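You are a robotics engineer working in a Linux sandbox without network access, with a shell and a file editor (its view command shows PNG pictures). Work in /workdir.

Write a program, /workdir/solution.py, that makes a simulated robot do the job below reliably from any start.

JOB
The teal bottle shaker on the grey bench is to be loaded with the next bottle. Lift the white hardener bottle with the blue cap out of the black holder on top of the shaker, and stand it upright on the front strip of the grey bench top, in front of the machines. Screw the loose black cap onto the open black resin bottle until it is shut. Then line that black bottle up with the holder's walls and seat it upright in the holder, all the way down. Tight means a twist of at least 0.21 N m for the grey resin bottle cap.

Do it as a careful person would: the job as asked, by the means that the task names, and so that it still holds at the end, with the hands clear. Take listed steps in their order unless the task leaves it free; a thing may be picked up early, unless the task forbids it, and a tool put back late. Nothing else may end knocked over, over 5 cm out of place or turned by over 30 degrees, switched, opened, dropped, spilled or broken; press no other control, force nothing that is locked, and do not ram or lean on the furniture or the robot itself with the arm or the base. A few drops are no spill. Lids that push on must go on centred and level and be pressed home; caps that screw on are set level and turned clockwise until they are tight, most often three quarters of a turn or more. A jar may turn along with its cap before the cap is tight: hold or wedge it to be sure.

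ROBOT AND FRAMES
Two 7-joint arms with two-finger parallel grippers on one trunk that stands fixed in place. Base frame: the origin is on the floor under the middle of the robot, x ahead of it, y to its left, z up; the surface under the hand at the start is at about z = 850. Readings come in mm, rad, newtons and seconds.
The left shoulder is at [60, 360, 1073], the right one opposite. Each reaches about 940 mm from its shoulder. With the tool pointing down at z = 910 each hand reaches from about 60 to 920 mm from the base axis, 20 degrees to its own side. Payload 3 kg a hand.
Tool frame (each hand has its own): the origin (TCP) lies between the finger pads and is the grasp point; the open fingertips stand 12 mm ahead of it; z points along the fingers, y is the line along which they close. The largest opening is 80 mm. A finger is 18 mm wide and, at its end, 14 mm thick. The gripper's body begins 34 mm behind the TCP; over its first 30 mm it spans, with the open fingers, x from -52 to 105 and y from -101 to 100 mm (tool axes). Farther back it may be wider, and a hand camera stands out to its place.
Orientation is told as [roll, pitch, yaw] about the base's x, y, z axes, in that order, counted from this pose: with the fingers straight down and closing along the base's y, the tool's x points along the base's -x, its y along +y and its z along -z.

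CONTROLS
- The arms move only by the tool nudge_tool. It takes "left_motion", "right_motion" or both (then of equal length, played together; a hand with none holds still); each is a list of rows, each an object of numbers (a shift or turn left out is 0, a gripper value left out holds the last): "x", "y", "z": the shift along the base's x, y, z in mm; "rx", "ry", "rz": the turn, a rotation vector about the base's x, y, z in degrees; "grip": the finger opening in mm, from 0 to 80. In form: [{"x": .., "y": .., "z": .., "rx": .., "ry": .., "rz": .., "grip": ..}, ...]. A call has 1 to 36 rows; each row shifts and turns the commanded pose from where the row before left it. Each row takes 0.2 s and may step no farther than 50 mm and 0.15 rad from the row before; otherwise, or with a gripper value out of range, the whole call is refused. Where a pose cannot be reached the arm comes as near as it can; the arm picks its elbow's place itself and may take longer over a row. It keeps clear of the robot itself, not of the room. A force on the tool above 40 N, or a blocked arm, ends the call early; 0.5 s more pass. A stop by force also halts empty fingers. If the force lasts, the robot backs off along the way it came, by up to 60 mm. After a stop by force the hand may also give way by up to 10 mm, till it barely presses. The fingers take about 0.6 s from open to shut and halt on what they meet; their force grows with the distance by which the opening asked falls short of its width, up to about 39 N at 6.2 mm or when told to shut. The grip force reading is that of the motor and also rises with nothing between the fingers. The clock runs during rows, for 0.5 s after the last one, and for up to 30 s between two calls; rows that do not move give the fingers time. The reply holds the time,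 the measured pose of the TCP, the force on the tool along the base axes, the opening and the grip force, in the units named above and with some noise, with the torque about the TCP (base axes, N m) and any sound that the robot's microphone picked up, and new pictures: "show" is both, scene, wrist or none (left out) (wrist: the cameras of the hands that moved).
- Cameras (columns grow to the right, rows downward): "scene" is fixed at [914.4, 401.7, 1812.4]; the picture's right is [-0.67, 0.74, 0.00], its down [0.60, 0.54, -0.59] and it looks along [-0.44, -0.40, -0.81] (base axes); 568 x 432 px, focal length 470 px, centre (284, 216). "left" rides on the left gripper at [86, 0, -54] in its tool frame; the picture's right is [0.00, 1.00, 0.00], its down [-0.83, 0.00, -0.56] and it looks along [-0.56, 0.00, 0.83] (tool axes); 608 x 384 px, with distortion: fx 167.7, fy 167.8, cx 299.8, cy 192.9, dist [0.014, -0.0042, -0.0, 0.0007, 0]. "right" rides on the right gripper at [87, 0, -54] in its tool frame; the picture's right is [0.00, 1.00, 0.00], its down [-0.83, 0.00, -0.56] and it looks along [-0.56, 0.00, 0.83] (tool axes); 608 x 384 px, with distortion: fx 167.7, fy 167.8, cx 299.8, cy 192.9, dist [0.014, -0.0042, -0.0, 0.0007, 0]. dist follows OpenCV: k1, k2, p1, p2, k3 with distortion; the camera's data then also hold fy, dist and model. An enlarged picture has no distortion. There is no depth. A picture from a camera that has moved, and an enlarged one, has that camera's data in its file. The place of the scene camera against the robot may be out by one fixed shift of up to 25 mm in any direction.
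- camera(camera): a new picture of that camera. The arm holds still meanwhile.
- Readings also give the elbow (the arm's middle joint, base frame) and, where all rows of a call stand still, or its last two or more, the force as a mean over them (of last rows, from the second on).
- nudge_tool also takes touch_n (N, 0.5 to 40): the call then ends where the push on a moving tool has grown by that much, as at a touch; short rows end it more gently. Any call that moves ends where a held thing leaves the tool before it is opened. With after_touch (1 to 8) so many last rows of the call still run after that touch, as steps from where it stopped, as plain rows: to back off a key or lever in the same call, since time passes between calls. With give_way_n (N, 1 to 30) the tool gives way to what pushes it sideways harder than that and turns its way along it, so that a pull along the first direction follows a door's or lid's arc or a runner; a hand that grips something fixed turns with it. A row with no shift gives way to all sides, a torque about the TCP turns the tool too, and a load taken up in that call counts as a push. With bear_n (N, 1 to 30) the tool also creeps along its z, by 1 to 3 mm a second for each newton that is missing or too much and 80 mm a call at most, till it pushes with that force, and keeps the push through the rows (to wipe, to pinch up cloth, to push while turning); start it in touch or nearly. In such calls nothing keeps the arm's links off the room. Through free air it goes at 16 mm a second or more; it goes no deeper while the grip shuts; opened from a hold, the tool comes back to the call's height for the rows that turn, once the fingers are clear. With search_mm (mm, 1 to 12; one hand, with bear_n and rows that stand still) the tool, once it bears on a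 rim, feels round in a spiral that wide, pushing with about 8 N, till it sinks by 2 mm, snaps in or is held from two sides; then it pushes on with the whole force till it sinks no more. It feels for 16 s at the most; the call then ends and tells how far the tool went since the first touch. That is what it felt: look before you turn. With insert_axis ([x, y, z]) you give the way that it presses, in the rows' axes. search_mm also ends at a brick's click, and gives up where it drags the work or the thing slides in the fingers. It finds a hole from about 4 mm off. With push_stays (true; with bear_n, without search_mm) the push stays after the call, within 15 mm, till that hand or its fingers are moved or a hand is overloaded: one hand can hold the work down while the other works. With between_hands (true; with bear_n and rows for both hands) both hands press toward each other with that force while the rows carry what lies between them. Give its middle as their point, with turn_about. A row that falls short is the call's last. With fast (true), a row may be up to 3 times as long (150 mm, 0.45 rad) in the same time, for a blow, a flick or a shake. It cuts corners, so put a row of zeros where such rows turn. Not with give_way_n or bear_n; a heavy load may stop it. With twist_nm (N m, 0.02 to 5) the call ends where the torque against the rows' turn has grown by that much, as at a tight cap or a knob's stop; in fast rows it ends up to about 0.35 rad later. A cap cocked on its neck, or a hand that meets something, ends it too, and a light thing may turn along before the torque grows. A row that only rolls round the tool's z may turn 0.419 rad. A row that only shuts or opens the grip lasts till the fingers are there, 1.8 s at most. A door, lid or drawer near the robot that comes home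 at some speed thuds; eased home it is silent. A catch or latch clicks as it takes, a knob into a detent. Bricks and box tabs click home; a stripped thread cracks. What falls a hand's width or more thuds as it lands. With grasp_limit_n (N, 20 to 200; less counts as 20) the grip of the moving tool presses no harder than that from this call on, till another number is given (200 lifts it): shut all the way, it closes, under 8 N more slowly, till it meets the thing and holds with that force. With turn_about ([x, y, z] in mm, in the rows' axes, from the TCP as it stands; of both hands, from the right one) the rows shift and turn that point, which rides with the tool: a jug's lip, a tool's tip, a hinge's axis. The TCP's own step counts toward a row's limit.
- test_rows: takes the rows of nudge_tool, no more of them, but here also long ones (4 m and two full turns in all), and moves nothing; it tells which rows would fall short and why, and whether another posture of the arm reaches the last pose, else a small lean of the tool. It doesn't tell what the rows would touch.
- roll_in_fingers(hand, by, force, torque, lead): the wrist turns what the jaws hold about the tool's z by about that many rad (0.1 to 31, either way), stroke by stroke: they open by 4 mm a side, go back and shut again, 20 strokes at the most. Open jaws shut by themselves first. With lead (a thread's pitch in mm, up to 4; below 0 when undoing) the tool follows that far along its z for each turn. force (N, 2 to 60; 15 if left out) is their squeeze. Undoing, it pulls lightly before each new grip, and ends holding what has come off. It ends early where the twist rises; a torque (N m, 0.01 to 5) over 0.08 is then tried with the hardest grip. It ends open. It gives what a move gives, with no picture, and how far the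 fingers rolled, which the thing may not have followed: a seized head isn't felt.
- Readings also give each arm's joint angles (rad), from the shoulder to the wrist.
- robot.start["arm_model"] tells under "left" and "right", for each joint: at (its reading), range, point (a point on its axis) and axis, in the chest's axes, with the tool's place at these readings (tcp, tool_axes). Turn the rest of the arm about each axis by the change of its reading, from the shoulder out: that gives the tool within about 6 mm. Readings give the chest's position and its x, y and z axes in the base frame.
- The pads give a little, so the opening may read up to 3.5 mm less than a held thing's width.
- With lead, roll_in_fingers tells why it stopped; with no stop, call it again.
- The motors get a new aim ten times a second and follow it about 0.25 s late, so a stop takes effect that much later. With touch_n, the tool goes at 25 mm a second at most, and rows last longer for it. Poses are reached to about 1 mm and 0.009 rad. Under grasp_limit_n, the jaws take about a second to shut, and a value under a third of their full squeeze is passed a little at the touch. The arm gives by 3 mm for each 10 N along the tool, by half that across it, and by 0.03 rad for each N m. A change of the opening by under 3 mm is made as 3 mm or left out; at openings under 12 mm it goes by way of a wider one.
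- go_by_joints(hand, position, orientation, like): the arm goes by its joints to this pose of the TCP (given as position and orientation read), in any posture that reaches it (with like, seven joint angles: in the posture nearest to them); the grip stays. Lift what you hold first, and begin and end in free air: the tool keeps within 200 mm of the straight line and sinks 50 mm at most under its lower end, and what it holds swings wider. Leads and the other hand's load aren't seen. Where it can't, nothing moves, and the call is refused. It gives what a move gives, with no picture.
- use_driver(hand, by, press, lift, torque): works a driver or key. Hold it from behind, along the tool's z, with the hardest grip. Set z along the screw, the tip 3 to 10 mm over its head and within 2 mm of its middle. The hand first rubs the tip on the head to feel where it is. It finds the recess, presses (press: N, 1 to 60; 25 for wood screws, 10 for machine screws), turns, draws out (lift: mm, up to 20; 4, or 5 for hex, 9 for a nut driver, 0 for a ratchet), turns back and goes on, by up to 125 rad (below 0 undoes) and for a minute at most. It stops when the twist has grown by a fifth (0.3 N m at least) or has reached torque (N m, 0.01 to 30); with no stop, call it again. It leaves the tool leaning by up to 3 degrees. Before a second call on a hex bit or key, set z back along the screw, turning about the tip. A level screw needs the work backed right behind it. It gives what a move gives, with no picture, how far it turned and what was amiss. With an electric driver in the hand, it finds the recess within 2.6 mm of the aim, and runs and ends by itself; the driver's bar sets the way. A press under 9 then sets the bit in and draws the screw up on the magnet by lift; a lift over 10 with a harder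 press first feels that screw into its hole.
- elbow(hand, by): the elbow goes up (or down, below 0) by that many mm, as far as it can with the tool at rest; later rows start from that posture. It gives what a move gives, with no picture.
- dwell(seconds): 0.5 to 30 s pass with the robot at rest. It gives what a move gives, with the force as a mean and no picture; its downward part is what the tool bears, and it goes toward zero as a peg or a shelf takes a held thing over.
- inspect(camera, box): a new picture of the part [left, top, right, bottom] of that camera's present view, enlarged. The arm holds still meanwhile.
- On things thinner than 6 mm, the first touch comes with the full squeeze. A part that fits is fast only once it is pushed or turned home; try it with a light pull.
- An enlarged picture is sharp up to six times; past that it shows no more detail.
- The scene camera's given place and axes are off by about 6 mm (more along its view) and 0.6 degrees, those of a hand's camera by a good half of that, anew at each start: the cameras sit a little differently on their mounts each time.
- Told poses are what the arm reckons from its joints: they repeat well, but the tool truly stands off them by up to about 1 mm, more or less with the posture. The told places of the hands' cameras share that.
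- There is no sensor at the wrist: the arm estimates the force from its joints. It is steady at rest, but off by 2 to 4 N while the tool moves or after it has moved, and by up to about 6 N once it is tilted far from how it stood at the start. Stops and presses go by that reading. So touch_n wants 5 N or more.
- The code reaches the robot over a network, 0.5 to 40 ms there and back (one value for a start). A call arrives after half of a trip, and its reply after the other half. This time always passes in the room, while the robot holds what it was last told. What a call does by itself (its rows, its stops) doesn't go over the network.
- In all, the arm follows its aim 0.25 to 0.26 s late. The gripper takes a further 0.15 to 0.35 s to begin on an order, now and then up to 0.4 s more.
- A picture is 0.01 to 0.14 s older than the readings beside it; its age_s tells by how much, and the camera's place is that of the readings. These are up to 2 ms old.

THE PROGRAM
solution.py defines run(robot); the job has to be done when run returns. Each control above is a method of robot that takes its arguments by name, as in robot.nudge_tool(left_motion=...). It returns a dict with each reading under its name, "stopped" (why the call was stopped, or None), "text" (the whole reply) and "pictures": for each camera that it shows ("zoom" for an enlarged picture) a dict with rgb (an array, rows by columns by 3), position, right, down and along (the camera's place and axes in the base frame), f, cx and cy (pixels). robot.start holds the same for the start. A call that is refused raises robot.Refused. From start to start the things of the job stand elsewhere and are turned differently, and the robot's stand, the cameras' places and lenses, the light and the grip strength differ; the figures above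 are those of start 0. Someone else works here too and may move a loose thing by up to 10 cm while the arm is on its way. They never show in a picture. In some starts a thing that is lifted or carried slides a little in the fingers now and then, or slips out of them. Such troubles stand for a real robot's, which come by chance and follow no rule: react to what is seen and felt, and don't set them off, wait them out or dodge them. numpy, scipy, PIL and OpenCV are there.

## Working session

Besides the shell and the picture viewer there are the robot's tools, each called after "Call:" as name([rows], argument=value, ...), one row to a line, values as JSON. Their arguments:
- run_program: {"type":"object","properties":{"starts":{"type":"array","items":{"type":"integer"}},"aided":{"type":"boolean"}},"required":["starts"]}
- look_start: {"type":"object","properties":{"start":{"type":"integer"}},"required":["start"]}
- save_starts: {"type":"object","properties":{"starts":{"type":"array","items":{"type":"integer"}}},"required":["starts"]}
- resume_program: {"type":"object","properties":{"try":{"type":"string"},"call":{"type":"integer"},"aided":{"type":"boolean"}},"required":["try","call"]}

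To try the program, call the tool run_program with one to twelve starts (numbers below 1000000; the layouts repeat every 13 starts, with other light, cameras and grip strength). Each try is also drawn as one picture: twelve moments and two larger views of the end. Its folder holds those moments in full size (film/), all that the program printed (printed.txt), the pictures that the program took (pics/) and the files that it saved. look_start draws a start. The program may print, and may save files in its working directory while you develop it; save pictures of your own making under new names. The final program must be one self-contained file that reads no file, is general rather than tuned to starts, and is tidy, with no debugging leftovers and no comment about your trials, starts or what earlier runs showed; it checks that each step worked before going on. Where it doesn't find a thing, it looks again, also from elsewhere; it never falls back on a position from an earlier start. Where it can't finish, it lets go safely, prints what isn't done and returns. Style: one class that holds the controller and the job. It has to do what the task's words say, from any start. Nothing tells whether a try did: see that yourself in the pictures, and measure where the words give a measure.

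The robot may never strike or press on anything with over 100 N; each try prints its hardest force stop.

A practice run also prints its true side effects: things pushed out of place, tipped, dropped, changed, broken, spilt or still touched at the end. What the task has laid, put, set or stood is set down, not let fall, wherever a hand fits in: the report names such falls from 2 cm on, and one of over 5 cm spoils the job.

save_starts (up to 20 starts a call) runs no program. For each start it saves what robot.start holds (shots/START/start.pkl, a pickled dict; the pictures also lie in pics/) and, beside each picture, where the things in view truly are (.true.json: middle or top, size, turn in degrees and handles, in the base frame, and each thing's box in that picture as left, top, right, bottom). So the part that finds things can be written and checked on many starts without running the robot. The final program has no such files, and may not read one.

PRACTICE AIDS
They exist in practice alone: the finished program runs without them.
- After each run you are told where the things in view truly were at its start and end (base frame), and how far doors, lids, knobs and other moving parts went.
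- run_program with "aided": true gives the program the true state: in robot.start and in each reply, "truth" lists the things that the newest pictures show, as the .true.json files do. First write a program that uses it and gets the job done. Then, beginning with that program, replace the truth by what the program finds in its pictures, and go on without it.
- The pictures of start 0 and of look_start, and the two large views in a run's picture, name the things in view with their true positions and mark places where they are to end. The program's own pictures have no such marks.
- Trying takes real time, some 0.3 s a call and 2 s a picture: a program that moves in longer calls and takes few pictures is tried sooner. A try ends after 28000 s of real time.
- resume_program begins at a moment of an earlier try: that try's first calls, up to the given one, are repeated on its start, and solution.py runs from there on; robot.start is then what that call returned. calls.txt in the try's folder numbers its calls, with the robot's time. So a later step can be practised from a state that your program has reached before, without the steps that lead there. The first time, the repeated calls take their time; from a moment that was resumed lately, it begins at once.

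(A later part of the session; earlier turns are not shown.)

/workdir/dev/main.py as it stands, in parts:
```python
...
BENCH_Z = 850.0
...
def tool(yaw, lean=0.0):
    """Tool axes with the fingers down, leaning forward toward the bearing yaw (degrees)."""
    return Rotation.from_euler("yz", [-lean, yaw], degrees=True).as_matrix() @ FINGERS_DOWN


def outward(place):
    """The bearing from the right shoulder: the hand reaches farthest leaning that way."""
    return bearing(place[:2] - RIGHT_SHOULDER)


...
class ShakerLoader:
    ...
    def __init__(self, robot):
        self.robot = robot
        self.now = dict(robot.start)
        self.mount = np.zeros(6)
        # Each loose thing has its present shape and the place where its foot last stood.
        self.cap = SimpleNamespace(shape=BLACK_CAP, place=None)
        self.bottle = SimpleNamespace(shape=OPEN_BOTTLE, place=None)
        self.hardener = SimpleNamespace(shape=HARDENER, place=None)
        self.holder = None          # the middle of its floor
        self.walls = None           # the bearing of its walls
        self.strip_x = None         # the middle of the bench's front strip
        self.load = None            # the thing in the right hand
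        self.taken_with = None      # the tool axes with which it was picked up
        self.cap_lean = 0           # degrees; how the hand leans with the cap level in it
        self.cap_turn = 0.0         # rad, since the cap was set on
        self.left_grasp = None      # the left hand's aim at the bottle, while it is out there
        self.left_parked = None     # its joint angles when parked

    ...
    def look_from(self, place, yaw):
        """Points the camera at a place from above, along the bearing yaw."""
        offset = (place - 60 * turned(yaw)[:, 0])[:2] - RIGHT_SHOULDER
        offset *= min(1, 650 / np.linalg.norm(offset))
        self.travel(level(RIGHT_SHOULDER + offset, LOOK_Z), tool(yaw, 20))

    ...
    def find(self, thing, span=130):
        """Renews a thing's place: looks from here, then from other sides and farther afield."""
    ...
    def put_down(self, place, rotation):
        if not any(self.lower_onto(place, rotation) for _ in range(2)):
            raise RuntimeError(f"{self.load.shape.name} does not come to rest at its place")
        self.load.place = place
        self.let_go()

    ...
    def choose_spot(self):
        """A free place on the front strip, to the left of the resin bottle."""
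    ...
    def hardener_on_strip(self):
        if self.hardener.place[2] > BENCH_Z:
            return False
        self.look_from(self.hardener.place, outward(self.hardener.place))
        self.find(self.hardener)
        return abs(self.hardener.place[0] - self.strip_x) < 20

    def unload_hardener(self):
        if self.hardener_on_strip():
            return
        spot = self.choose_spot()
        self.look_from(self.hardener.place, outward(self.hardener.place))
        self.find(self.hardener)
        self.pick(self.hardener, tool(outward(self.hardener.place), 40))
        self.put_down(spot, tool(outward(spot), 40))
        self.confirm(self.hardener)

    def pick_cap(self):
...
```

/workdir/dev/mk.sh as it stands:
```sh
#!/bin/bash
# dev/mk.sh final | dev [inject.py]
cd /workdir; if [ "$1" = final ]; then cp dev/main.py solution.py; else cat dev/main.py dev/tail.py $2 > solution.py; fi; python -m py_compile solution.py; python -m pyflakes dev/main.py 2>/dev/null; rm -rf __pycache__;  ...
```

Call:
run_program(starts=[320,321,322,323,324,325,326,327], aided=true)

```text
start 320: the program ran to its end; ended at 60 s after 57 calls; force stops 0; side effects: epoxy b was dropped, not set down; hardener bottle was let fall 7 cm into its place; picture: runs/019_start320/film.png
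truly, at the start (base frame, mm): hardener bottle middle [740.0, -190.0, 1020.0], turned 90.0 degrees; resin bench front edge top [510.0, 360.0, 850.0], turned -90.0 degrees; grey resin bottle middle [532.0, -93.0, 934.0], turned 99.0 degrees; hardener bottle cap middle [740.0, -190.0, 1087.0], turned 90.0 degrees; ultrasonic cleaner lid middle [754.0, 130.0, 1005.0], turned to -0.0 degrees (shut 0.0, open 95.0); stirring stick middle [646.0, -460.0, 920.0], turned 90.0 degrees; stirrer pot middle [630.0, -460.0, 890.0], turned 90.0 degrees; bottle shaker plug middle [690.0, -345.0, 882.0], turned 90.0 degrees; grey resin bottle cap middle [500.0, -250.0, 860.0], turned 90.0 degrees; ultrasonic cleaner power switch middle [673.0, 200.0, 902.0], turned to -7.0 degrees (shut -7.0, open 7.0); ultrasonic cleaner clean button middle [674.0, 155.0, 898.0], slid to -0.0 (shut 0.0, open 3.0); mixing cup middle [520.0, -530.0, 893.0], turned -110.0 degrees; bottle shaker holder middle [740.0, -190.0, 960.0], slid to -0.0 (shut -8.0, open 8.0); curing chamber door middle [662.0, 466.0, 1044.0], turned to 0.0 degrees (shut 0.0, open 110.0); bottle shaker mix button middle [645.0, -175.0, 898.0], slid to -0.0 (shut 0.0, open 3.0); sooty hot end middle [520.0, 150.0, 873.0], turned -90.0 degrees
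truly, at the end (base frame, mm): hardener bottle middle [741.0, -190.0, 1020.0], turned 90.0 degrees; resin bench front edge top [510.0, 360.0, 850.0], turned -90.0 degrees; grey resin bottle middle [532.0, -93.0, 934.0], turned 99.0 degrees; hardener bottle cap middle [741.0, -190.0, 1087.0], turned 90.0 degrees; bottle shaker holder middle [740.0, -190.0, 960.0], slid to -0.1 (shut -8.0, open 8.0); bottle shaker middle [740.0, -190.0, 892.0], turned -90.0 degrees; bottle shaker mix button middle [645.0, -175.0, 898.0], slid to -0.0 (shut 0.0, open 3.0); bottle shaker power switch middle [645.0, -135.0, 902.0], turned to -7.0 degrees (shut -7.0, open 7.0); sanding stick middle [1040.0, -170.0, 1248.0], turned -90.0 degrees; bottle shaker plug middle [690.0, -345.0, 882.0], turned 90.0 degrees; nozzle spanner middle [1040.0, -52.0, 1253.0], turned -90.0 degrees; bottle shaker cord middle [781.0, -315.0, 865.0]; ultrasonic cleaner lid middle [754.0, 130.0, 1005.0], turned to -0.0 degrees (shut 0.0, open 95.0); stirring stick middle [646.0, -460.0, 920.0], turned 90.0 degrees; hex driver middle [1040.0, 65.0, 1243.0], turned -90.0 degrees; grey resin bottle cap middle [500.0, -250.0, 860.0], turned 90.0 degrees
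truly, parts that move: ultrasonic cleaner lid turns from 0 (shut) to 95 (open) degrees: -0 at the start, -0 to -0 on the way, -0 at the end; ultrasonic cleaner power switch turns from -7 (shut) to 7 (open) degrees: -7 at the start, -7 to -7 on the way, -7 at the end; ultrasonic cleaner clean button slides from 0 (shut) to 3 (open) mm: -0 at the start, -0 to -0 on the way, -0 at the end; bottle shaker holder slides from -8 (shut) to 8 (open) mm: -0 at the start, -0.1 to -0 on the way, -0.1 at the end; curing chamber door turns from 0 (shut) to 110 (open) degrees: 0 at the start, 0 to 0 on the way, 0 at the end; bottle shaker mix button slides from 0 (shut) to 3 (open) mm: -0 at the start, -0 to -0 on the way, -0 at the end; vacuum pot power switch turns from -7 (shut) to 7 (open) degrees: -7 at the start, -7 to -7 on the way, -7 at the end; bottle shaker power switch turns from -7 (shut) to 7 (open) degrees: -7 at the start, -7 to -7 on the way, -7 at the end
INJ drop hardener 2.7 unload_hardener>put_down>lower_onto>travel
Could not stand the hardener on the front strip: the hardener slipped out of the fingers
AFTER hardener bottle [741.0, -190.0, 1020.0] tilt 0
AFTER grey resin bottle [532.0, -93.0, 934.0] tilt 0
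AFTER hardener bottle [741.0, -190.0, 1020.0] tilt 0
AFTER grey resin bottle [532.0, -93.0, 934.0] tilt 0

start 321: the program ran to its end; ended at 204 s after 141 calls; force stops 0; side effects: none; picture: runs/019_start321/film.png
truly, at the start (base frame, mm): hardener bottle middle [740.0, -190.0, 1020.0], turned 90.0 degrees; resin bench front edge top [510.0, 360.0, 850.0], turned -90.0 degrees; grey resin bottle middle [514.0, -119.0, 934.0], turned 30.0 degrees; hardener bottle cap middle [740.0, -190.0, 1087.0], turned 90.0 degrees; ultrasonic cleaner lid middle [754.0, 130.0, 1005.0], turned to -0.0 degrees (shut 0.0, open 95.0); ultrasonic cleaner clean button middle [674.0, 155.0, 898.0], slid to -0.0 (shut 0.0, open 3.0); ultrasonic cleaner power switch middle [674.0, 200.0, 902.0], turned to -7.0 degrees (shut -7.0, open 7.0); sooty hot end middle [520.0, 150.0, 873.0], turned -90.0 degrees; bottle shaker holder middle [740.0, -190.0, 960.0], slid to -0.0 (shut -8.0, open 8.0); sooty hot end middle [520.0, 80.0, 873.0], turned -90.0 degrees; stirring stick middle [646.0, -460.0, 920.0], turned 90.0 degrees; bottle shaker mix button middle [645.0, -175.0, 898.0], slid to -0.0 (shut 0.0, open 3.0); bottle shaker plug middle [690.0, -345.0, 882.0], turned 90.0 degrees; grey resin bottle cap middle [500.0, -250.0, 860.0], turned 90.0 degrees; bottle shaker power switch middle [645.0, -135.0, 902.0], turned to -7.0 degrees (shut -7.0, open 7.0); stirrer pot middle [630.0, -460.0, 890.0], turned 90.0 degrees
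truly, at the end (base frame, mm): hardener bottle middle [510.0, 238.0, 924.0], turned 129.0 degrees; resin bench front edge top [510.0, 360.0, 850.0], turned -90.0 degrees; grey resin bottle middle [460.0, -102.0, 886.0], turned 51.0 degrees; bottle shaker holder well top [740.0, -189.0, 946.0], turned -90.0 degrees; bottle shaker holder middle [740.0, -189.0, 960.0], slid to -0.5 (shut -8.0, open 8.0); bottle shaker power switch middle [645.0, -135.0, 902.0], turned to -7.0 degrees (shut -7.0, open 7.0); bottle shaker mix button middle [645.0, -175.0, 898.0], slid to -0.0 (shut 0.0, open 3.0); bottle shaker middle [740.0, -190.0, 892.0], turned -90.0 degrees; grey resin bottle cap middle [400.0, -53.0, 886.0], turned -129.0 degrees; bottle shaker plug middle [690.0, -345.0, 882.0], turned 90.0 degrees; stirring stick middle [646.0, -460.0, 920.0], turned 90.0 degrees; ultrasonic cleaner lid middle [754.0, 130.0, 1005.0], turned to -0.0 degrees (shut 0.0, open 95.0); sooty hot end middle [520.0, 80.0, 873.0], turned -90.0 degrees; curing chamber door middle [662.0, 466.0, 1044.0], turned to 0.0 degrees (shut 0.0, open 110.0); bottle shaker cord middle [780.0, -316.0, 865.0]; washed resin rabbit middle [514.0, 510.0, 882.0], turned -90.0 degrees
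truly, parts that move: ultrasonic cleaner lid turns from 0 (shut) to 95 (open) degrees: -0 at the start, -0 to -0 on the way, -0 at the end; ultrasonic cleaner clean button slides from 0 (shut) to 3 (open) mm: -0 at the start, -0 to -0 on the way, -0 at the end; ultrasonic cleaner power switch turns from -7 (shut) to 7 (open) degrees: -7 at the start, -7 to -7 on the way, -7 at the end; bottle shaker holder slides from -8 (shut) to 8 (open) mm: -0 at the start, -0.5 to -0 on the way, -0.5 at the end; bottle shaker mix button slides from 0 (shut) to 3 (open) mm: -0 at the start, -0 to -0 on the way, -0 at the end; bottle shaker power switch turns from -7 (shut) to 7 (open) degrees: -7 at the start, -7 to -7 on the way, -7 at the end; vacuum pot power switch turns from -7 (shut) to 7 (open) degrees: -7 at the start, -7 to -7 on the way, -7 at the end; vacuum pot lid turns from 0 (shut) to 100 (open) degrees: -0 at the start, -0 to -0 on the way, -0 at the end
INJ drop bottle 4.5 seat_bottle>put_down>lower_onto>travel
Could not seat the resin bottle in the holder: the resin bottle slipped out of the fingers
AFTER hardener bottle [510.0, 238.0, 924.0] tilt 0
AFTER grey resin bottle [460.0, -102.0, 886.0] tilt 90
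AFTER hardener bottle [510.0, 238.0, 924.0] tilt 0
AFTER grey resin bottle [460.0, -102.0, 886.0] tilt 90

start 322: the program ran to its end; ended at 207 s after 141 calls; force stops 0; side effects: none; picture: runs/019_start322/film.png
truly, at the start (base frame, mm): hardener bottle middle [840.0, -190.0, 1020.0], turned 90.0 degrees; resin bench front edge top [610.0, 360.0, 850.0], turned -90.0 degrees; grey resin bottle middle [616.0, -84.0, 934.0], turned 171.0 degrees; grey resin bottle cap middle [600.0, -250.0, 860.0], turned 90.0 degrees; hardener bottle cap middle [840.0, -190.0, 1087.0], turned 90.0 degrees; stirring stick middle [746.0, -460.0, 920.0], turned 90.0 degrees; mixing cup middle [620.0, -530.0, 893.0], turned -110.0 degrees; stirrer pot middle [730.0, -460.0, 890.0], turned 90.0 degrees; bottle shaker plug middle [790.0, -345.0, 882.0], turned 90.0 degrees; sooty hot end middle [620.0, 150.0, 873.0], turned -90.0 degrees; bottle shaker mix button middle [745.0, -175.0, 898.0], slid to -0.0 (shut 0.0, open 3.0); ultrasonic cleaner lid middle [854.0, 130.0, 1005.0], turned to -0.0 degrees (shut 0.0, open 95.0); sooty hot end middle [620.0, 80.0, 873.0], turned -90.0 degrees; bottle shaker holder middle [840.0, -190.0, 960.0], slid to -0.0 (shut -8.0, open 8.0); mixing cup middle [620.0, -620.0, 893.0], turned -82.0 degrees; bottle shaker power switch middle [745.0, -135.0, 902.0], turned to -7.0 degrees (shut -7.0, open 7.0)
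truly, at the end (base frame, mm): hardener bottle middle [611.0, 237.0, 924.0], turned 126.0 degrees; resin bench front edge top [610.0, 360.0, 850.0], turned -90.0 degrees; grey resin bottle middle [615.0, -81.0, 934.0], turned 169.0 degrees; bottle shaker holder well top [840.0, -190.0, 946.0], turned -90.0 degrees; grey resin bottle cap middle [615.0, -81.0, 1012.0], turned -171.0 degrees; bottle shaker power switch middle [745.0, -135.0, 902.0], turned to -7.0 degrees (shut -7.0, open 7.0); bottle shaker mix button middle [745.0, -175.0, 898.0], slid to -0.0 (shut 0.0, open 3.0); bottle shaker holder middle [840.0, -190.0, 960.0], slid to 0.0 (shut -8.0, open 8.0); sooty hot end middle [620.0, 80.0, 873.0], turned -90.0 degrees; ultrasonic cleaner lid middle [854.0, 130.0, 1005.0], turned to -0.0 degrees (shut 0.0, open 95.0); hardener bottle cap middle [611.0, 237.0, 991.0], turned 126.0 degrees; bottle shaker middle [840.0, -190.0, 892.0], turned -90.0 degrees; sooty hot end middle [620.0, 150.0, 873.0], turned -90.0 degrees; ultrasonic cleaner clean button middle [774.0, 155.0, 898.0], slid to -0.0 (shut 0.0, open 3.0); ultrasonic cleaner power switch middle [773.0, 200.0, 902.0], turned to -7.0 degrees (shut -7.0, open 7.0); bottle shaker plug middle [790.0, -345.0, 882.0], turned 90.0 degrees
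truly, parts that move: bottle shaker mix button slides from 0 (shut) to 3 (open) mm: -0 at the start, -0 to -0 on the way, -0 at the end; ultrasonic cleaner lid turns from 0 (shut) to 95 (open) degrees: -0 at the start, -0 to -0 on the way, -0 at the end; bottle shaker holder slides from -8 (shut) to 8 (open) mm: -0 at the start, -0 to -0 on the way, 0 at the end; bottle shaker power switch turns from -7 (shut) to 7 (open) degrees: -7 at the start, -7 to -7 on the way, -7 at the end; vacuum pot power switch turns from -7 (shut) to 7 (open) degrees: -7 at the start, -7 to -7 on the way, -7 at the end; ultrasonic cleaner clean button slides from 0 (shut) to 3 (open) mm: -0 at the start, -0 to -0 on the way, -0 at the end; ultrasonic cleaner power switch turns from -7 (shut) to 7 (open) degrees: -7 at the start, -7 to -7 on the way, -7 at the end; curing chamber door turns from 0 (shut) to 110 (open) degrees: 0 at the start, 0 to 0 on the way, 0 at the end
INJ drop bottle 1.8 seat_bottle>pick>rise
Could not seat the resin bottle in the holder: the resin bottle slipped out of the fingers
AFTER hardener bottle [611.0, 237.0, 924.0] tilt 0
AFTER grey resin bottle [615.0, -81.0, 934.0] tilt 0
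AFTER hardener bottle [611.0, 237.0, 924.0] tilt 0
AFTER grey resin bottle [615.0, -81.0, 934.0] tilt 0

start 323: the program ran to its end; ended at 61 s after 57 calls; force stops 0; side effects: epoxy b was dropped, not set down; epoxy b/cap was dropped, not set down; hardener bottle was let fall 19 cm into its place; picture: runs/019_start323/film.png
truly, at the start (base frame, mm): hardener bottle middle [835.0, -236.0, 1020.0], turned 173.0 degrees; resin bench front edge top [610.0, 310.0, 850.0], turned -90.0 degrees; grey resin bottle middle [608.0, -156.0, 934.0], turned -88.0 degrees; bottle shaker holder well top [840.0, -240.0, 946.0], turned -90.0 degrees; ultrasonic cleaner lid middle [854.0, 80.0, 1005.0], turned to -0.0 degrees (shut 0.0, open 95.0); curing chamber door middle [762.0, 416.0, 1044.0], turned to 0.0 degrees (shut 0.0, open 110.0); sooty hot end middle [620.0, 100.0, 873.0], turned -90.0 degrees; ultrasonic cleaner power switch middle [773.0, 150.0, 902.0], turned to -7.0 degrees (shut -7.0, open 7.0); ultrasonic cleaner clean button middle [774.0, 105.0, 898.0], slid to -0.0 (shut 0.0, open 3.0); grey resin bottle cap middle [600.0, -300.0, 860.0], turned 90.0 degrees; hardener bottle cap middle [835.0, -236.0, 1087.0], turned 173.0 degrees; sooty hot end middle [620.0, 30.0, 873.0], turned -90.0 degrees; washed resin castle middle [610.0, 360.0, 882.0], turned -90.0 degrees; bottle shaker mix button middle [745.0, -225.0, 898.0], slid to -0.0 (shut 0.0, open 3.0); bottle shaker power switch middle [745.0, -185.0, 902.0], turned to -7.0 degrees (shut -7.0, open 7.0); bottle shaker holder middle [840.0, -240.0, 960.0], slid to -0.0 (shut -8.0, open 8.0)
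truly, at the end (base frame, mm): hardener bottle middle [766.0, -105.0, 924.0], turned -177.0 degrees; resin bench front edge top [610.0, 310.0, 850.0], turned -90.0 degrees; grey resin bottle middle [608.0, -156.0, 934.0], turned -88.0 degrees; bottle shaker holder well top [840.0, -240.0, 946.0], turned -90.0 degrees; hardener bottle cap middle [766.0, -105.0, 991.0], turned -177.0 degrees; ultrasonic cleaner lid middle [854.0, 80.0, 1005.0], turned to -0.0 degrees (shut 0.0, open 95.0); bottle shaker holder middle [840.0, -240.0, 960.0], slid to 0.0 (shut -8.0, open 8.0); bottle shaker power switch middle [745.0, -185.0, 902.0], turned to -7.0 degrees (shut -7.0, open 7.0); bottle shaker mix button middle [745.0, -225.0, 898.0], slid to -0.0 (shut 0.0, open 3.0); bottle shaker middle [840.0, -240.0, 892.0], turned -90.0 degrees; ultrasonic cleaner clean button middle [774.0, 105.0, 898.0], slid to -0.0 (shut 0.0, open 3.0); sooty hot end middle [620.0, 30.0, 873.0], turned -90.0 degrees; ultrasonic cleaner power switch middle [773.0, 150.0, 902.0], turned to -7.0 degrees (shut -7.0, open 7.0); nozzle spanner middle [1140.0, -102.0, 1253.0], turned -90.0 degrees; sanding stick middle [1140.0, -220.0, 1248.0], turned -90.0 degrees; hex driver middle [1140.0, 15.0, 1243.0], turned -90.0 degrees
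truly, parts that move: ultrasonic cleaner lid turns from 0 (shut) to 95 (open) degrees: -0 at the start, -0 to -0 on the way, -0 at the end; curing chamber door turns from 0 (shut) to 110 (open) degrees: 0 at the start, 0 to 0 on the way, 0 at the end; ultrasonic cleaner power switch turns from -7 (shut) to 7 (open) degrees: -7 at the start, -7 to -7 on the way, -7 at the end; ultrasonic cleaner clean button slides from 0 (shut) to 3 (open) mm: -0 at the start, -0 to -0 on the way, -0 at the end; bottle shaker mix button slides from 0 (shut) to 3 (open) mm: -0 at the start, -0 to -0 on the way, -0 at the end; bottle shaker power switch turns from -7 (shut) to 7 (open) degrees: -7 at the start, -7 to -7 on the way, -7 at the end; bottle shaker holder slides from -8 (shut) to 8 (open) mm: -0 at the start, -0 to -0 on the way, 0 at the end; vacuum pot power switch turns from -7 (shut) to 7 (open) degrees: -7 at the start, -7 to -7 on the way, -7 at the end
INJ drop hardener 3.9 unload_hardener>put_down>lower_onto>travel
Could not stand the hardener on the front strip: the hardener slipped out of the fingers
AFTER hardener bottle [766.0, -105.0, 924.0] tilt 0
AFTER grey resin bottle [608.0, -156.0, 934.0] tilt 0
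AFTER hardener bottle [766.0, -105.0, 924.0] tilt 0
AFTER grey resin bottle [608.0, -156.0, 934.0] tilt 0

start 324: the program ran to its end; ended at 207 s after 141 calls; force stops 0; side effects: none; picture: runs/019_start324/film.png
truly, at the start (base frame, mm): hardener bottle middle [790.0, -140.0, 1020.0], turned 90.0 degrees; resin bench front edge top [560.0, 410.0, 850.0], turned -90.0 degrees; grey resin bottle middle [562.0, -35.0, 934.0], turned 48.0 degrees; bottle shaker holder well top [790.0, -140.0, 946.0], turned -90.0 degrees; hardener bottle cap middle [790.0, -140.0, 1087.0], turned 90.0 degrees; ultrasonic cleaner lid middle [804.0, 180.0, 1005.0], turned to -0.0 degrees (shut 0.0, open 95.0); bottle shaker holder middle [790.0, -140.0, 960.0], slid to -0.0 (shut -8.0, open 8.0); stirring stick middle [696.0, -410.0, 920.0], turned 90.0 degrees; sooty hot end middle [570.0, 200.0, 873.0], turned -90.0 degrees; sooty hot end middle [570.0, 130.0, 873.0], turned -90.0 degrees; bottle shaker plug middle [740.0, -295.0, 882.0], turned 90.0 degrees; bottle shaker mix button middle [695.0, -125.0, 898.0], slid to -0.0 (shut 0.0, open 3.0); ultrasonic cleaner clean button middle [724.0, 205.0, 898.0], slid to -0.0 (shut 0.0, open 3.0); stirrer pot middle [680.0, -410.0, 890.0], turned 90.0 degrees; ultrasonic cleaner power switch middle [724.0, 250.0, 902.0], turned to -7.0 degrees (shut -7.0, open 7.0); grey resin bottle cap middle [550.0, -200.0, 860.0], turned 90.0 degrees
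truly, at the end (base frame, mm): hardener bottle middle [561.0, 288.0, 924.0], turned 126.0 degrees; resin bench front edge top [560.0, 410.0, 850.0], turned -90.0 degrees; grey resin bottle middle [548.0, 63.0, 886.0], turned -157.0 degrees; bottle shaker power switch middle [695.0, -85.0, 902.0], turned to -7.0 degrees (shut -7.0, open 7.0); bottle shaker mix button middle [695.0, -125.0, 898.0], slid to -0.0 (shut 0.0, open 3.0); bottle shaker holder middle [790.0, -140.0, 960.0], slid to 0.0 (shut -8.0, open 8.0); bottle shaker middle [790.0, -140.0, 892.0], turned -90.0 degrees; grey resin bottle cap middle [514.0, 132.0, 886.0], turned -154.0 degrees; sooty hot end middle [570.0, 130.0, 873.0], turned -90.0 degrees; ultrasonic cleaner lid middle [804.0, 180.0, 1005.0], turned to -0.0 degrees (shut 0.0, open 95.0); bottle shaker plug middle [740.0, -295.0, 882.0], turned 90.0 degrees; hardener bottle cap middle [561.0, 288.0, 991.0], turned 126.0 degrees; sooty hot end middle [570.0, 200.0, 873.0], turned -90.0 degrees; ultrasonic cleaner clean button middle [724.0, 205.0, 898.0], slid to -0.0 (shut 0.0, open 3.0); washed resin rabbit middle [564.0, 560.0, 882.0], turned -90.0 degrees; stirring stick middle [696.0, -410.0, 920.0], turned 90.0 degrees
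truly, parts that move: ultrasonic cleaner lid turns from 0 (shut) to 95 (open) degrees: -0 at the start, -0 to -0 on the way, -0 at the end; bottle shaker holder slides from -8 (shut) to 8 (open) mm: -0 at the start, -0 to -0 on the way, 0 at the end; bottle shaker mix button slides from 0 (shut) to 3 (open) mm: -0 at the start, -0 to -0 on the way, -0 at the end; ultrasonic cleaner clean button slides from 0 (shut) to 3 (open) mm: -0 at the start, -0 to -0 on the way, -0 at the end; ultrasonic cleaner power switch turns from -7 (shut) to 7 (open) degrees: -7 at the start, -7 to -7 on the way, -7 at the end; bottle shaker power switch turns from -7 (shut) to 7 (open) degrees: -7 at the start, -7 to -7 on the way, -7 at the end; vacuum pot lid turns from 0 (shut) to 100 (open) degrees: -0 at the start, -0 to -0 on the way, -0 at the end; vacuum pot power switch turns from -7 (shut) to 7 (open) degrees: -7 at the start, -7 to -7 on the way, -7 at the end
INJ drop bottle 3.9 seat_bottle>put_down>lower_onto>travel
Could not seat the resin bottle in the holder: the resin bottle slipped out of the fingers
AFTER hardener bottle [561.0, 288.0, 924.0] tilt 0
AFTER grey resin bottle [548.0, 63.0, 886.0] tilt 90
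AFTER hardener bottle [561.0, 288.0, 924.0] tilt 0
AFTER grey resin bottle [548.0, 63.0, 886.0] tilt 90

start 325: the program ran to its end; ended at 204 s after 140 calls; force stops 0; side effects: none; picture: runs/019_start325/film.png
truly, at the start (base frame, mm): hardener bottle middle [789.0, -198.0, 1020.0], turned -97.0 degrees; resin bench front edge top [560.0, 360.0, 850.0], turned -90.0 degrees; grey resin bottle middle [589.0, -120.0, 934.0], turned 54.0 degrees; ultrasonic cleaner lid middle [804.0, 130.0, 1005.0], turned to -0.0 degrees (shut 0.0, open 95.0); sooty hot end middle [570.0, 80.0, 873.0], turned -90.0 degrees; sooty hot end middle [570.0, 150.0, 873.0], turned -90.0 degrees; ultrasonic cleaner clean button middle [724.0, 155.0, 898.0], slid to -0.0 (shut 0.0, open 3.0); ultrasonic cleaner power switch middle [724.0, 200.0, 902.0], turned to -7.0 degrees (shut -7.0, open 7.0); hardener bottle cap middle [789.0, -198.0, 1087.0], turned -97.0 degrees; stirring stick middle [696.0, -460.0, 920.0], turned 90.0 degrees; mixing cup middle [570.0, -530.0, 893.0], turned -110.0 degrees; grey resin bottle cap middle [550.0, -250.0, 860.0], turned 90.0 degrees; stirrer pot middle [680.0, -460.0, 890.0], turned 90.0 degrees; bottle shaker plug middle [740.0, -345.0, 882.0], turned 90.0 degrees; bottle shaker power switch middle [695.0, -135.0, 902.0], turned to -7.0 degrees (shut -7.0, open 7.0); curing chamber door middle [712.0, 466.0, 1044.0], turned to 0.0 degrees (shut 0.0, open 110.0)
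truly, at the end (base frame, mm): hardener bottle middle [562.0, 242.0, 924.0], turned -59.0 degrees; resin bench front edge top [560.0, 360.0, 850.0], turned -90.0 degrees; grey resin bottle middle [598.0, -127.0, 934.0], turned 52.0 degrees; grey resin bottle cap middle [598.0, -127.0, 1012.0], turned -170.0 degrees; bottle shaker power switch middle [695.0, -135.0, 902.0], turned to -7.0 degrees (shut -7.0, open 7.0); bottle shaker holder middle [790.0, -190.0, 960.0], slid to 0.0 (shut -8.0, open 8.0); bottle shaker mix button middle [695.0, -175.0, 898.0], slid to -0.0 (shut 0.0, open 3.0); bottle shaker middle [790.0, -190.0, 892.0], turned -90.0 degrees; ultrasonic cleaner lid middle [804.0, 130.0, 1005.0], turned to -0.0 degrees (shut 0.0, open 95.0); sooty hot end middle [570.0, 80.0, 873.0], turned -90.0 degrees; bottle shaker plug middle [740.0, -345.0, 882.0], turned 90.0 degrees; hardener bottle cap middle [562.0, 242.0, 991.0], turned -59.0 degrees; ultrasonic cleaner clean button middle [724.0, 155.0, 898.0], slid to -0.0 (shut 0.0, open 3.0); sooty hot end middle [570.0, 150.0, 873.0], turned -90.0 degrees; stirring stick middle [696.0, -460.0, 920.0], turned 90.0 degrees; washed resin rabbit middle [564.0, 510.0, 882.0], turned -90.0 degrees
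truly, parts that move: ultrasonic cleaner lid turns from 0 (shut) to 95 (open) degrees: -0 at the start, -0 to -0 on the way, -0 at the end; ultrasonic cleaner clean button slides from 0 (shut) to 3 (open) mm: -0 at the start, -0 to -0 on the way, -0 at the end; ultrasonic cleaner power switch turns from -7 (shut) to 7 (open) degrees: -7 at the start, -7 to -7 on the way, -7 at the end; bottle shaker power switch turns from -7 (shut) to 7 (open) degrees: -7 at the start, -7 to -7 on the way, -7 at the end; curing chamber door turns from 0 (shut) to 110 (open) degrees: 0 at the start, 0 to 0 on the way, 0 at the end; bottle shaker mix button slides from 0 (shut) to 3 (open) mm: -0 at the start, -0 to -0 on the way, -0 at the end; bottle shaker holder slides from -8 (shut) to 8 (open) mm: -0 at the start, -0 to -0 on the way, 0 at the end; vacuum pot power switch turns from -7 (shut) to 7 (open) degrees: -7 at the start, -7 to -7 on the way, -7 at the end
INJ drop bottle 3.2 seat_bottle>put_down>lower_onto>travel
Could not seat the resin bottle in the holder: the resin bottle slipped out of the fingers
AFTER hardener bottle [562.0, 242.0, 924.0] tilt 0
AFTER grey resin bottle [598.0, -127.0, 934.0] tilt 0
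AFTER hardener bottle [562.0, 242.0, 924.0] tilt 0
AFTER grey resin bottle [598.0, -127.0, 934.0] tilt 0

start 326: the program ran to its end; ended at 59 s after 57 calls; force stops 0; side effects: epoxy b tipped; epoxy b was dropped, not set down; hardener bottle was let fall 8 cm into its place; picture: runs/019_start326/film.png
truly, at the start (base frame, mm): hardener bottle middle [840.0, -190.0, 1020.0], turned 90.0 degrees; resin bench front edge top [610.0, 360.0, 850.0], turned -90.0 degrees; grey resin bottle middle [631.0, -104.0, 934.0], turned 169.0 degrees; hardener bottle cap middle [840.0, -190.0, 1087.0], turned 90.0 degrees; ultrasonic cleaner lid middle [854.0, 130.0, 1005.0], turned to -0.0 degrees (shut 0.0, open 95.0); grey resin bottle cap middle [600.0, -250.0, 860.0], turned 90.0 degrees; stirring stick middle [746.0, -460.0, 920.0], turned 90.0 degrees; curing chamber door middle [762.0, 466.0, 1044.0], turned to 0.0 degrees (shut 0.0, open 110.0); sooty hot end middle [620.0, 150.0, 873.0], turned -90.0 degrees; ultrasonic cleaner power switch middle [774.0, 200.0, 902.0], turned to -7.0 degrees (shut -7.0, open 7.0); sooty hot end middle [620.0, 80.0, 873.0], turned -90.0 degrees; mixing cup middle [620.0, -530.0, 893.0], turned -110.0 degrees; ultrasonic cleaner clean button middle [774.0, 155.0, 898.0], slid to -0.0 (shut 0.0, open 3.0); bottle shaker mix button middle [745.0, -175.0, 898.0], slid to -0.0 (shut 0.0, open 3.0); bottle shaker holder middle [840.0, -190.0, 960.0], slid to -0.0 (shut -8.0, open 8.0); stirrer pot middle [730.0, -460.0, 890.0], turned 90.0 degrees
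truly, at the end (base frame, mm): hardener bottle middle [858.0, -218.0, 1029.0], turned 74.0 degrees; resin bench front edge top [610.0, 360.0, 850.0], turned -90.0 degrees; grey resin bottle middle [631.0, -104.0, 934.0], turned 169.0 degrees; bottle shaker holder well top [840.0, -191.0, 946.0], turned -90.0 degrees; hardener bottle cap middle [883.0, -260.0, 1074.0], turned 74.0 degrees; bottle shaker holder middle [840.0, -191.0, 960.0], slid to 1.0 (shut -8.0, open 8.0); bottle shaker middle [840.0, -190.0, 892.0], turned -90.0 degrees; bottle shaker power switch middle [745.0, -135.0, 902.0], turned to -7.0 degrees (shut -7.0, open 7.0); bottle shaker mix button middle [745.0, -175.0, 898.0], slid to -0.0 (shut 0.0, open 3.0); sanding stick middle [1140.0, -170.0, 1248.0], turned -90.0 degrees; nozzle spanner middle [1140.0, -52.0, 1253.0], turned -90.0 degrees; ultrasonic cleaner lid middle [854.0, 130.0, 1005.0], turned to -0.0 degrees (shut 0.0, open 95.0); bottle shaker plug middle [790.0, -345.0, 882.0], turned 90.0 degrees; bottle shaker cord middle [880.0, -316.0, 865.0]; hex driver middle [1140.0, 65.0, 1243.0], turned -90.0 degrees; grey resin bottle cap middle [600.0, -250.0, 860.0], turned 90.0 degrees
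truly, parts that move: ultrasonic cleaner lid turns from 0 (shut) to 95 (open) degrees: -0 at the start, -0 to -0 on the way, -0 at the end; curing chamber door turns from 0 (shut) to 110 (open) degrees: 0 at the start, 0 to 0 on the way, 0 at the end; ultrasonic cleaner power switch turns from -7 (shut) to 7 (open) degrees: -7 at the start, -7 to -7 on the way, -7 at the end; ultrasonic cleaner clean button slides from 0 (shut) to 3 (open) mm: -0 at the start, -0 to -0 on the way, -0 at the end; bottle shaker mix button slides from 0 (shut) to 3 (open) mm: -0 at the start, -0 to -0 on the way, -0 at the end; bottle shaker holder slides from -8 (shut) to 8 (open) mm: -0 at the start, -0 to 1 on the way, 1 at the end; bottle shaker power switch turns from -7 (shut) to 7 (open) degrees: -7 at the start, -7 to -7 on the way, -7 at the end; vacuum pot power switch turns from -7 (shut) to 7 (open) degrees: -7 at the start, -7 to -7 on the way, -7 at the end
INJ drop hardener 3.2 unload_hardener>put_down>lower_onto>travel
Could not stand the hardener on the front strip: the hardener slipped out of the fingers
AFTER hardener bottle [858.0, -218.0, 1029.0] tilt 48
AFTER grey resin bottle [631.0, -104.0, 934.0] tilt 0
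AFTER hardener bottle [858.0, -218.0, 1029.0] tilt 48
AFTER grey resin bottle [631.0, -104.0, 934.0] tilt 0

start 327: the program ran to its end; ended at 61 s after 57 calls; force stops 0; side effects: epoxy b tipped; epoxy b was dropped, not set down; epoxy b/cap was dropped, not set down; picture: runs/019_start327/film.png
truly, at the start (base frame, mm): hardener bottle middle [790.0, -190.0, 1020.0], turned 90.0 degrees; resin bench front edge top [560.0, 360.0, 850.0], turned -90.0 degrees; grey resin bottle middle [565.0, -104.0, 934.0], turned -26.0 degrees; ultrasonic cleaner lid middle [804.0, 130.0, 1005.0], turned to -0.0 degrees (shut 0.0, open 95.0); sooty hot end middle [570.0, 150.0, 873.0], turned -90.0 degrees; hardener bottle cap middle [790.0, -190.0, 1087.0], turned 90.0 degrees; sooty hot end middle [570.0, 80.0, 873.0], turned -90.0 degrees; ultrasonic cleaner power switch middle [724.0, 200.0, 902.0], turned to -7.0 degrees (shut -7.0, open 7.0); ultrasonic cleaner clean button middle [724.0, 155.0, 898.0], slid to -0.0 (shut 0.0, open 3.0); curing chamber door middle [712.0, 466.0, 1044.0], turned to 0.0 degrees (shut 0.0, open 110.0); grey resin bottle cap middle [550.0, -250.0, 860.0], turned 90.0 degrees; washed resin castle middle [560.0, 410.0, 882.0], turned -90.0 degrees; bottle shaker mix button middle [695.0, -175.0, 898.0], slid to -0.0 (shut 0.0, open 3.0); stirring stick middle [696.0, -460.0, 920.0], turned 90.0 degrees; bottle shaker holder middle [790.0, -190.0, 960.0], slid to -0.0 (shut -8.0, open 8.0); bottle shaker power switch middle [695.0, -135.0, 902.0], turned to -7.0 degrees (shut -7.0, open 7.0)
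truly, at the end (base frame, mm): hardener bottle middle [657.0, 10.0, 882.0], turned 4.0 degrees; resin bench front edge top [560.0, 360.0, 850.0], turned -90.0 degrees; grey resin bottle middle [565.0, -104.0, 934.0], turned -26.0 degrees; ultrasonic cleaner lid middle [804.0, 130.0, 1005.0], turned to -0.0 degrees (shut 0.0, open 95.0); ultrasonic cleaner clean button middle [724.0, 155.0, 898.0], slid to -0.0 (shut 0.0, open 3.0); ultrasonic cleaner power switch middle [724.0, 200.0, 902.0], turned to -7.0 degrees (shut -7.0, open 7.0); sooty hot end middle [570.0, 80.0, 873.0], turned -90.0 degrees; sooty hot end middle [570.0, 150.0, 873.0], turned -90.0 degrees; hardener bottle cap middle [661.0, -57.0, 882.0], turned 4.0 degrees; bottle shaker power switch middle [695.0, -135.0, 902.0], turned to -7.0 degrees (shut -7.0, open 7.0); curing chamber door middle [712.0, 466.0, 1044.0], turned to 0.0 degrees (shut 0.0, open 110.0); bottle shaker holder middle [790.0, -190.0, 960.0], slid to -0.0 (shut -8.0, open 8.0); bottle shaker mix button middle [695.0, -175.0, 898.0], slid to -0.0 (shut 0.0, open 3.0); washed resin castle middle [560.0, 410.0, 882.0], turned -90.0 degrees; washed resin rabbit middle [564.0, 510.0, 882.0], turned -90.0 degrees; bottle shaker middle [790.0, -190.0, 892.0], turned -90.0 degrees
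truly, parts that move: ultrasonic cleaner lid turns from 0 (shut) to 95 (open) degrees: -0 at the start, -0 to -0 on the way, -0 at the end; ultrasonic cleaner power switch turns from -7 (shut) to 7 (open) degrees: -7 at the start, -7 to -7 on the way, -7 at the end; ultrasonic cleaner clean button slides from 0 (shut) to 3 (open) mm: -0 at the start, -0 to -0 on the way, -0 at the end; curing chamber door turns from 0 (shut) to 110 (open) degrees: 0 at the start, 0 to 0 on the way, 0 at the end; bottle shaker mix button slides from 0 (shut) to 3 (open) mm: -0 at the start, -0 to -0 on the way, -0 at the end; bottle shaker holder slides from -8 (shut) to 8 (open) mm: -0 at the start, -0 to -0 on the way, -0 at the end; bottle shaker power switch turns from -7 (shut) to 7 (open) degrees: -7 at the start, -7 to -7 on the way, -7 at the end; vacuum pot power switch turns from -7 (shut) to 7 (open) degrees: -7 at the start, -7 to -7 on the way, -7 at the end
INJ drop hardener 5.2 unload_hardener>put_down>lower_onto>travel
Could not stand the hardener on the front strip: the hardener slipped out of the fingers
AFTER hardener bottle [657.0, 10.0, 882.0] tilt 90
AFTER grey resin bottle [565.0, -104.0, 934.0] tilt 0
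AFTER hardener bottle [657.0, 10.0, 882.0] tilt 90
AFTER grey resin bottle [565.0, -104.0, 934.0] tilt 0
```

```bash
cd /workdir
python - <<'E'
p='dev/main.py'; s=open(p).read()
def rep(a,b):
    global s
    assert s.count(a)==1,(a,s.count(a)); s=s.replace(a,b)
rep('''        self.load = None            # the thing in the right hand
''','''        self.unloaded = False       # whether the hardener has been set down there
        self.load = None            # the thing in the right hand
''')
rep('''        if self.hardener.place[2] > BENCH_Z:
            return False
        self.look_from(self.hardener.place, outward(self.hardener.place))
        self.find(self.hardener)
        return abs(self.hardener.place[0] - self.strip_x) < 20

    def unload_hardener(self):
        if self.hardener_on_strip():
            return
        spot = self.choose_spot()
''','''        self.look_from(self.hardener.place, outward(self.hardener.place))
        self.find(self.hardener)
        return abs(self.hardener.place[0] - self.strip_x) < 20

    def unload_hardener(self):
        if self.unloaded and self.hardener_on_strip():
            return
        self.unloaded = False
        spot = self.choose_spot()
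''')
rep('''        self.put_down(spot, tool(outward(spot), 40))
''','''        self.put_down(spot, tool(outward(spot), 40))
        self.unloaded = True
''')
open(p,'w').write(s)
E
(cat dev/inj_drop.py; echo "WHO=['cap']; WHEN=(3.5,6); STOP=False") > /tmp/i.py; dev/mk.sh dev /tmp/i.py
```

```text
954 solution.py
```

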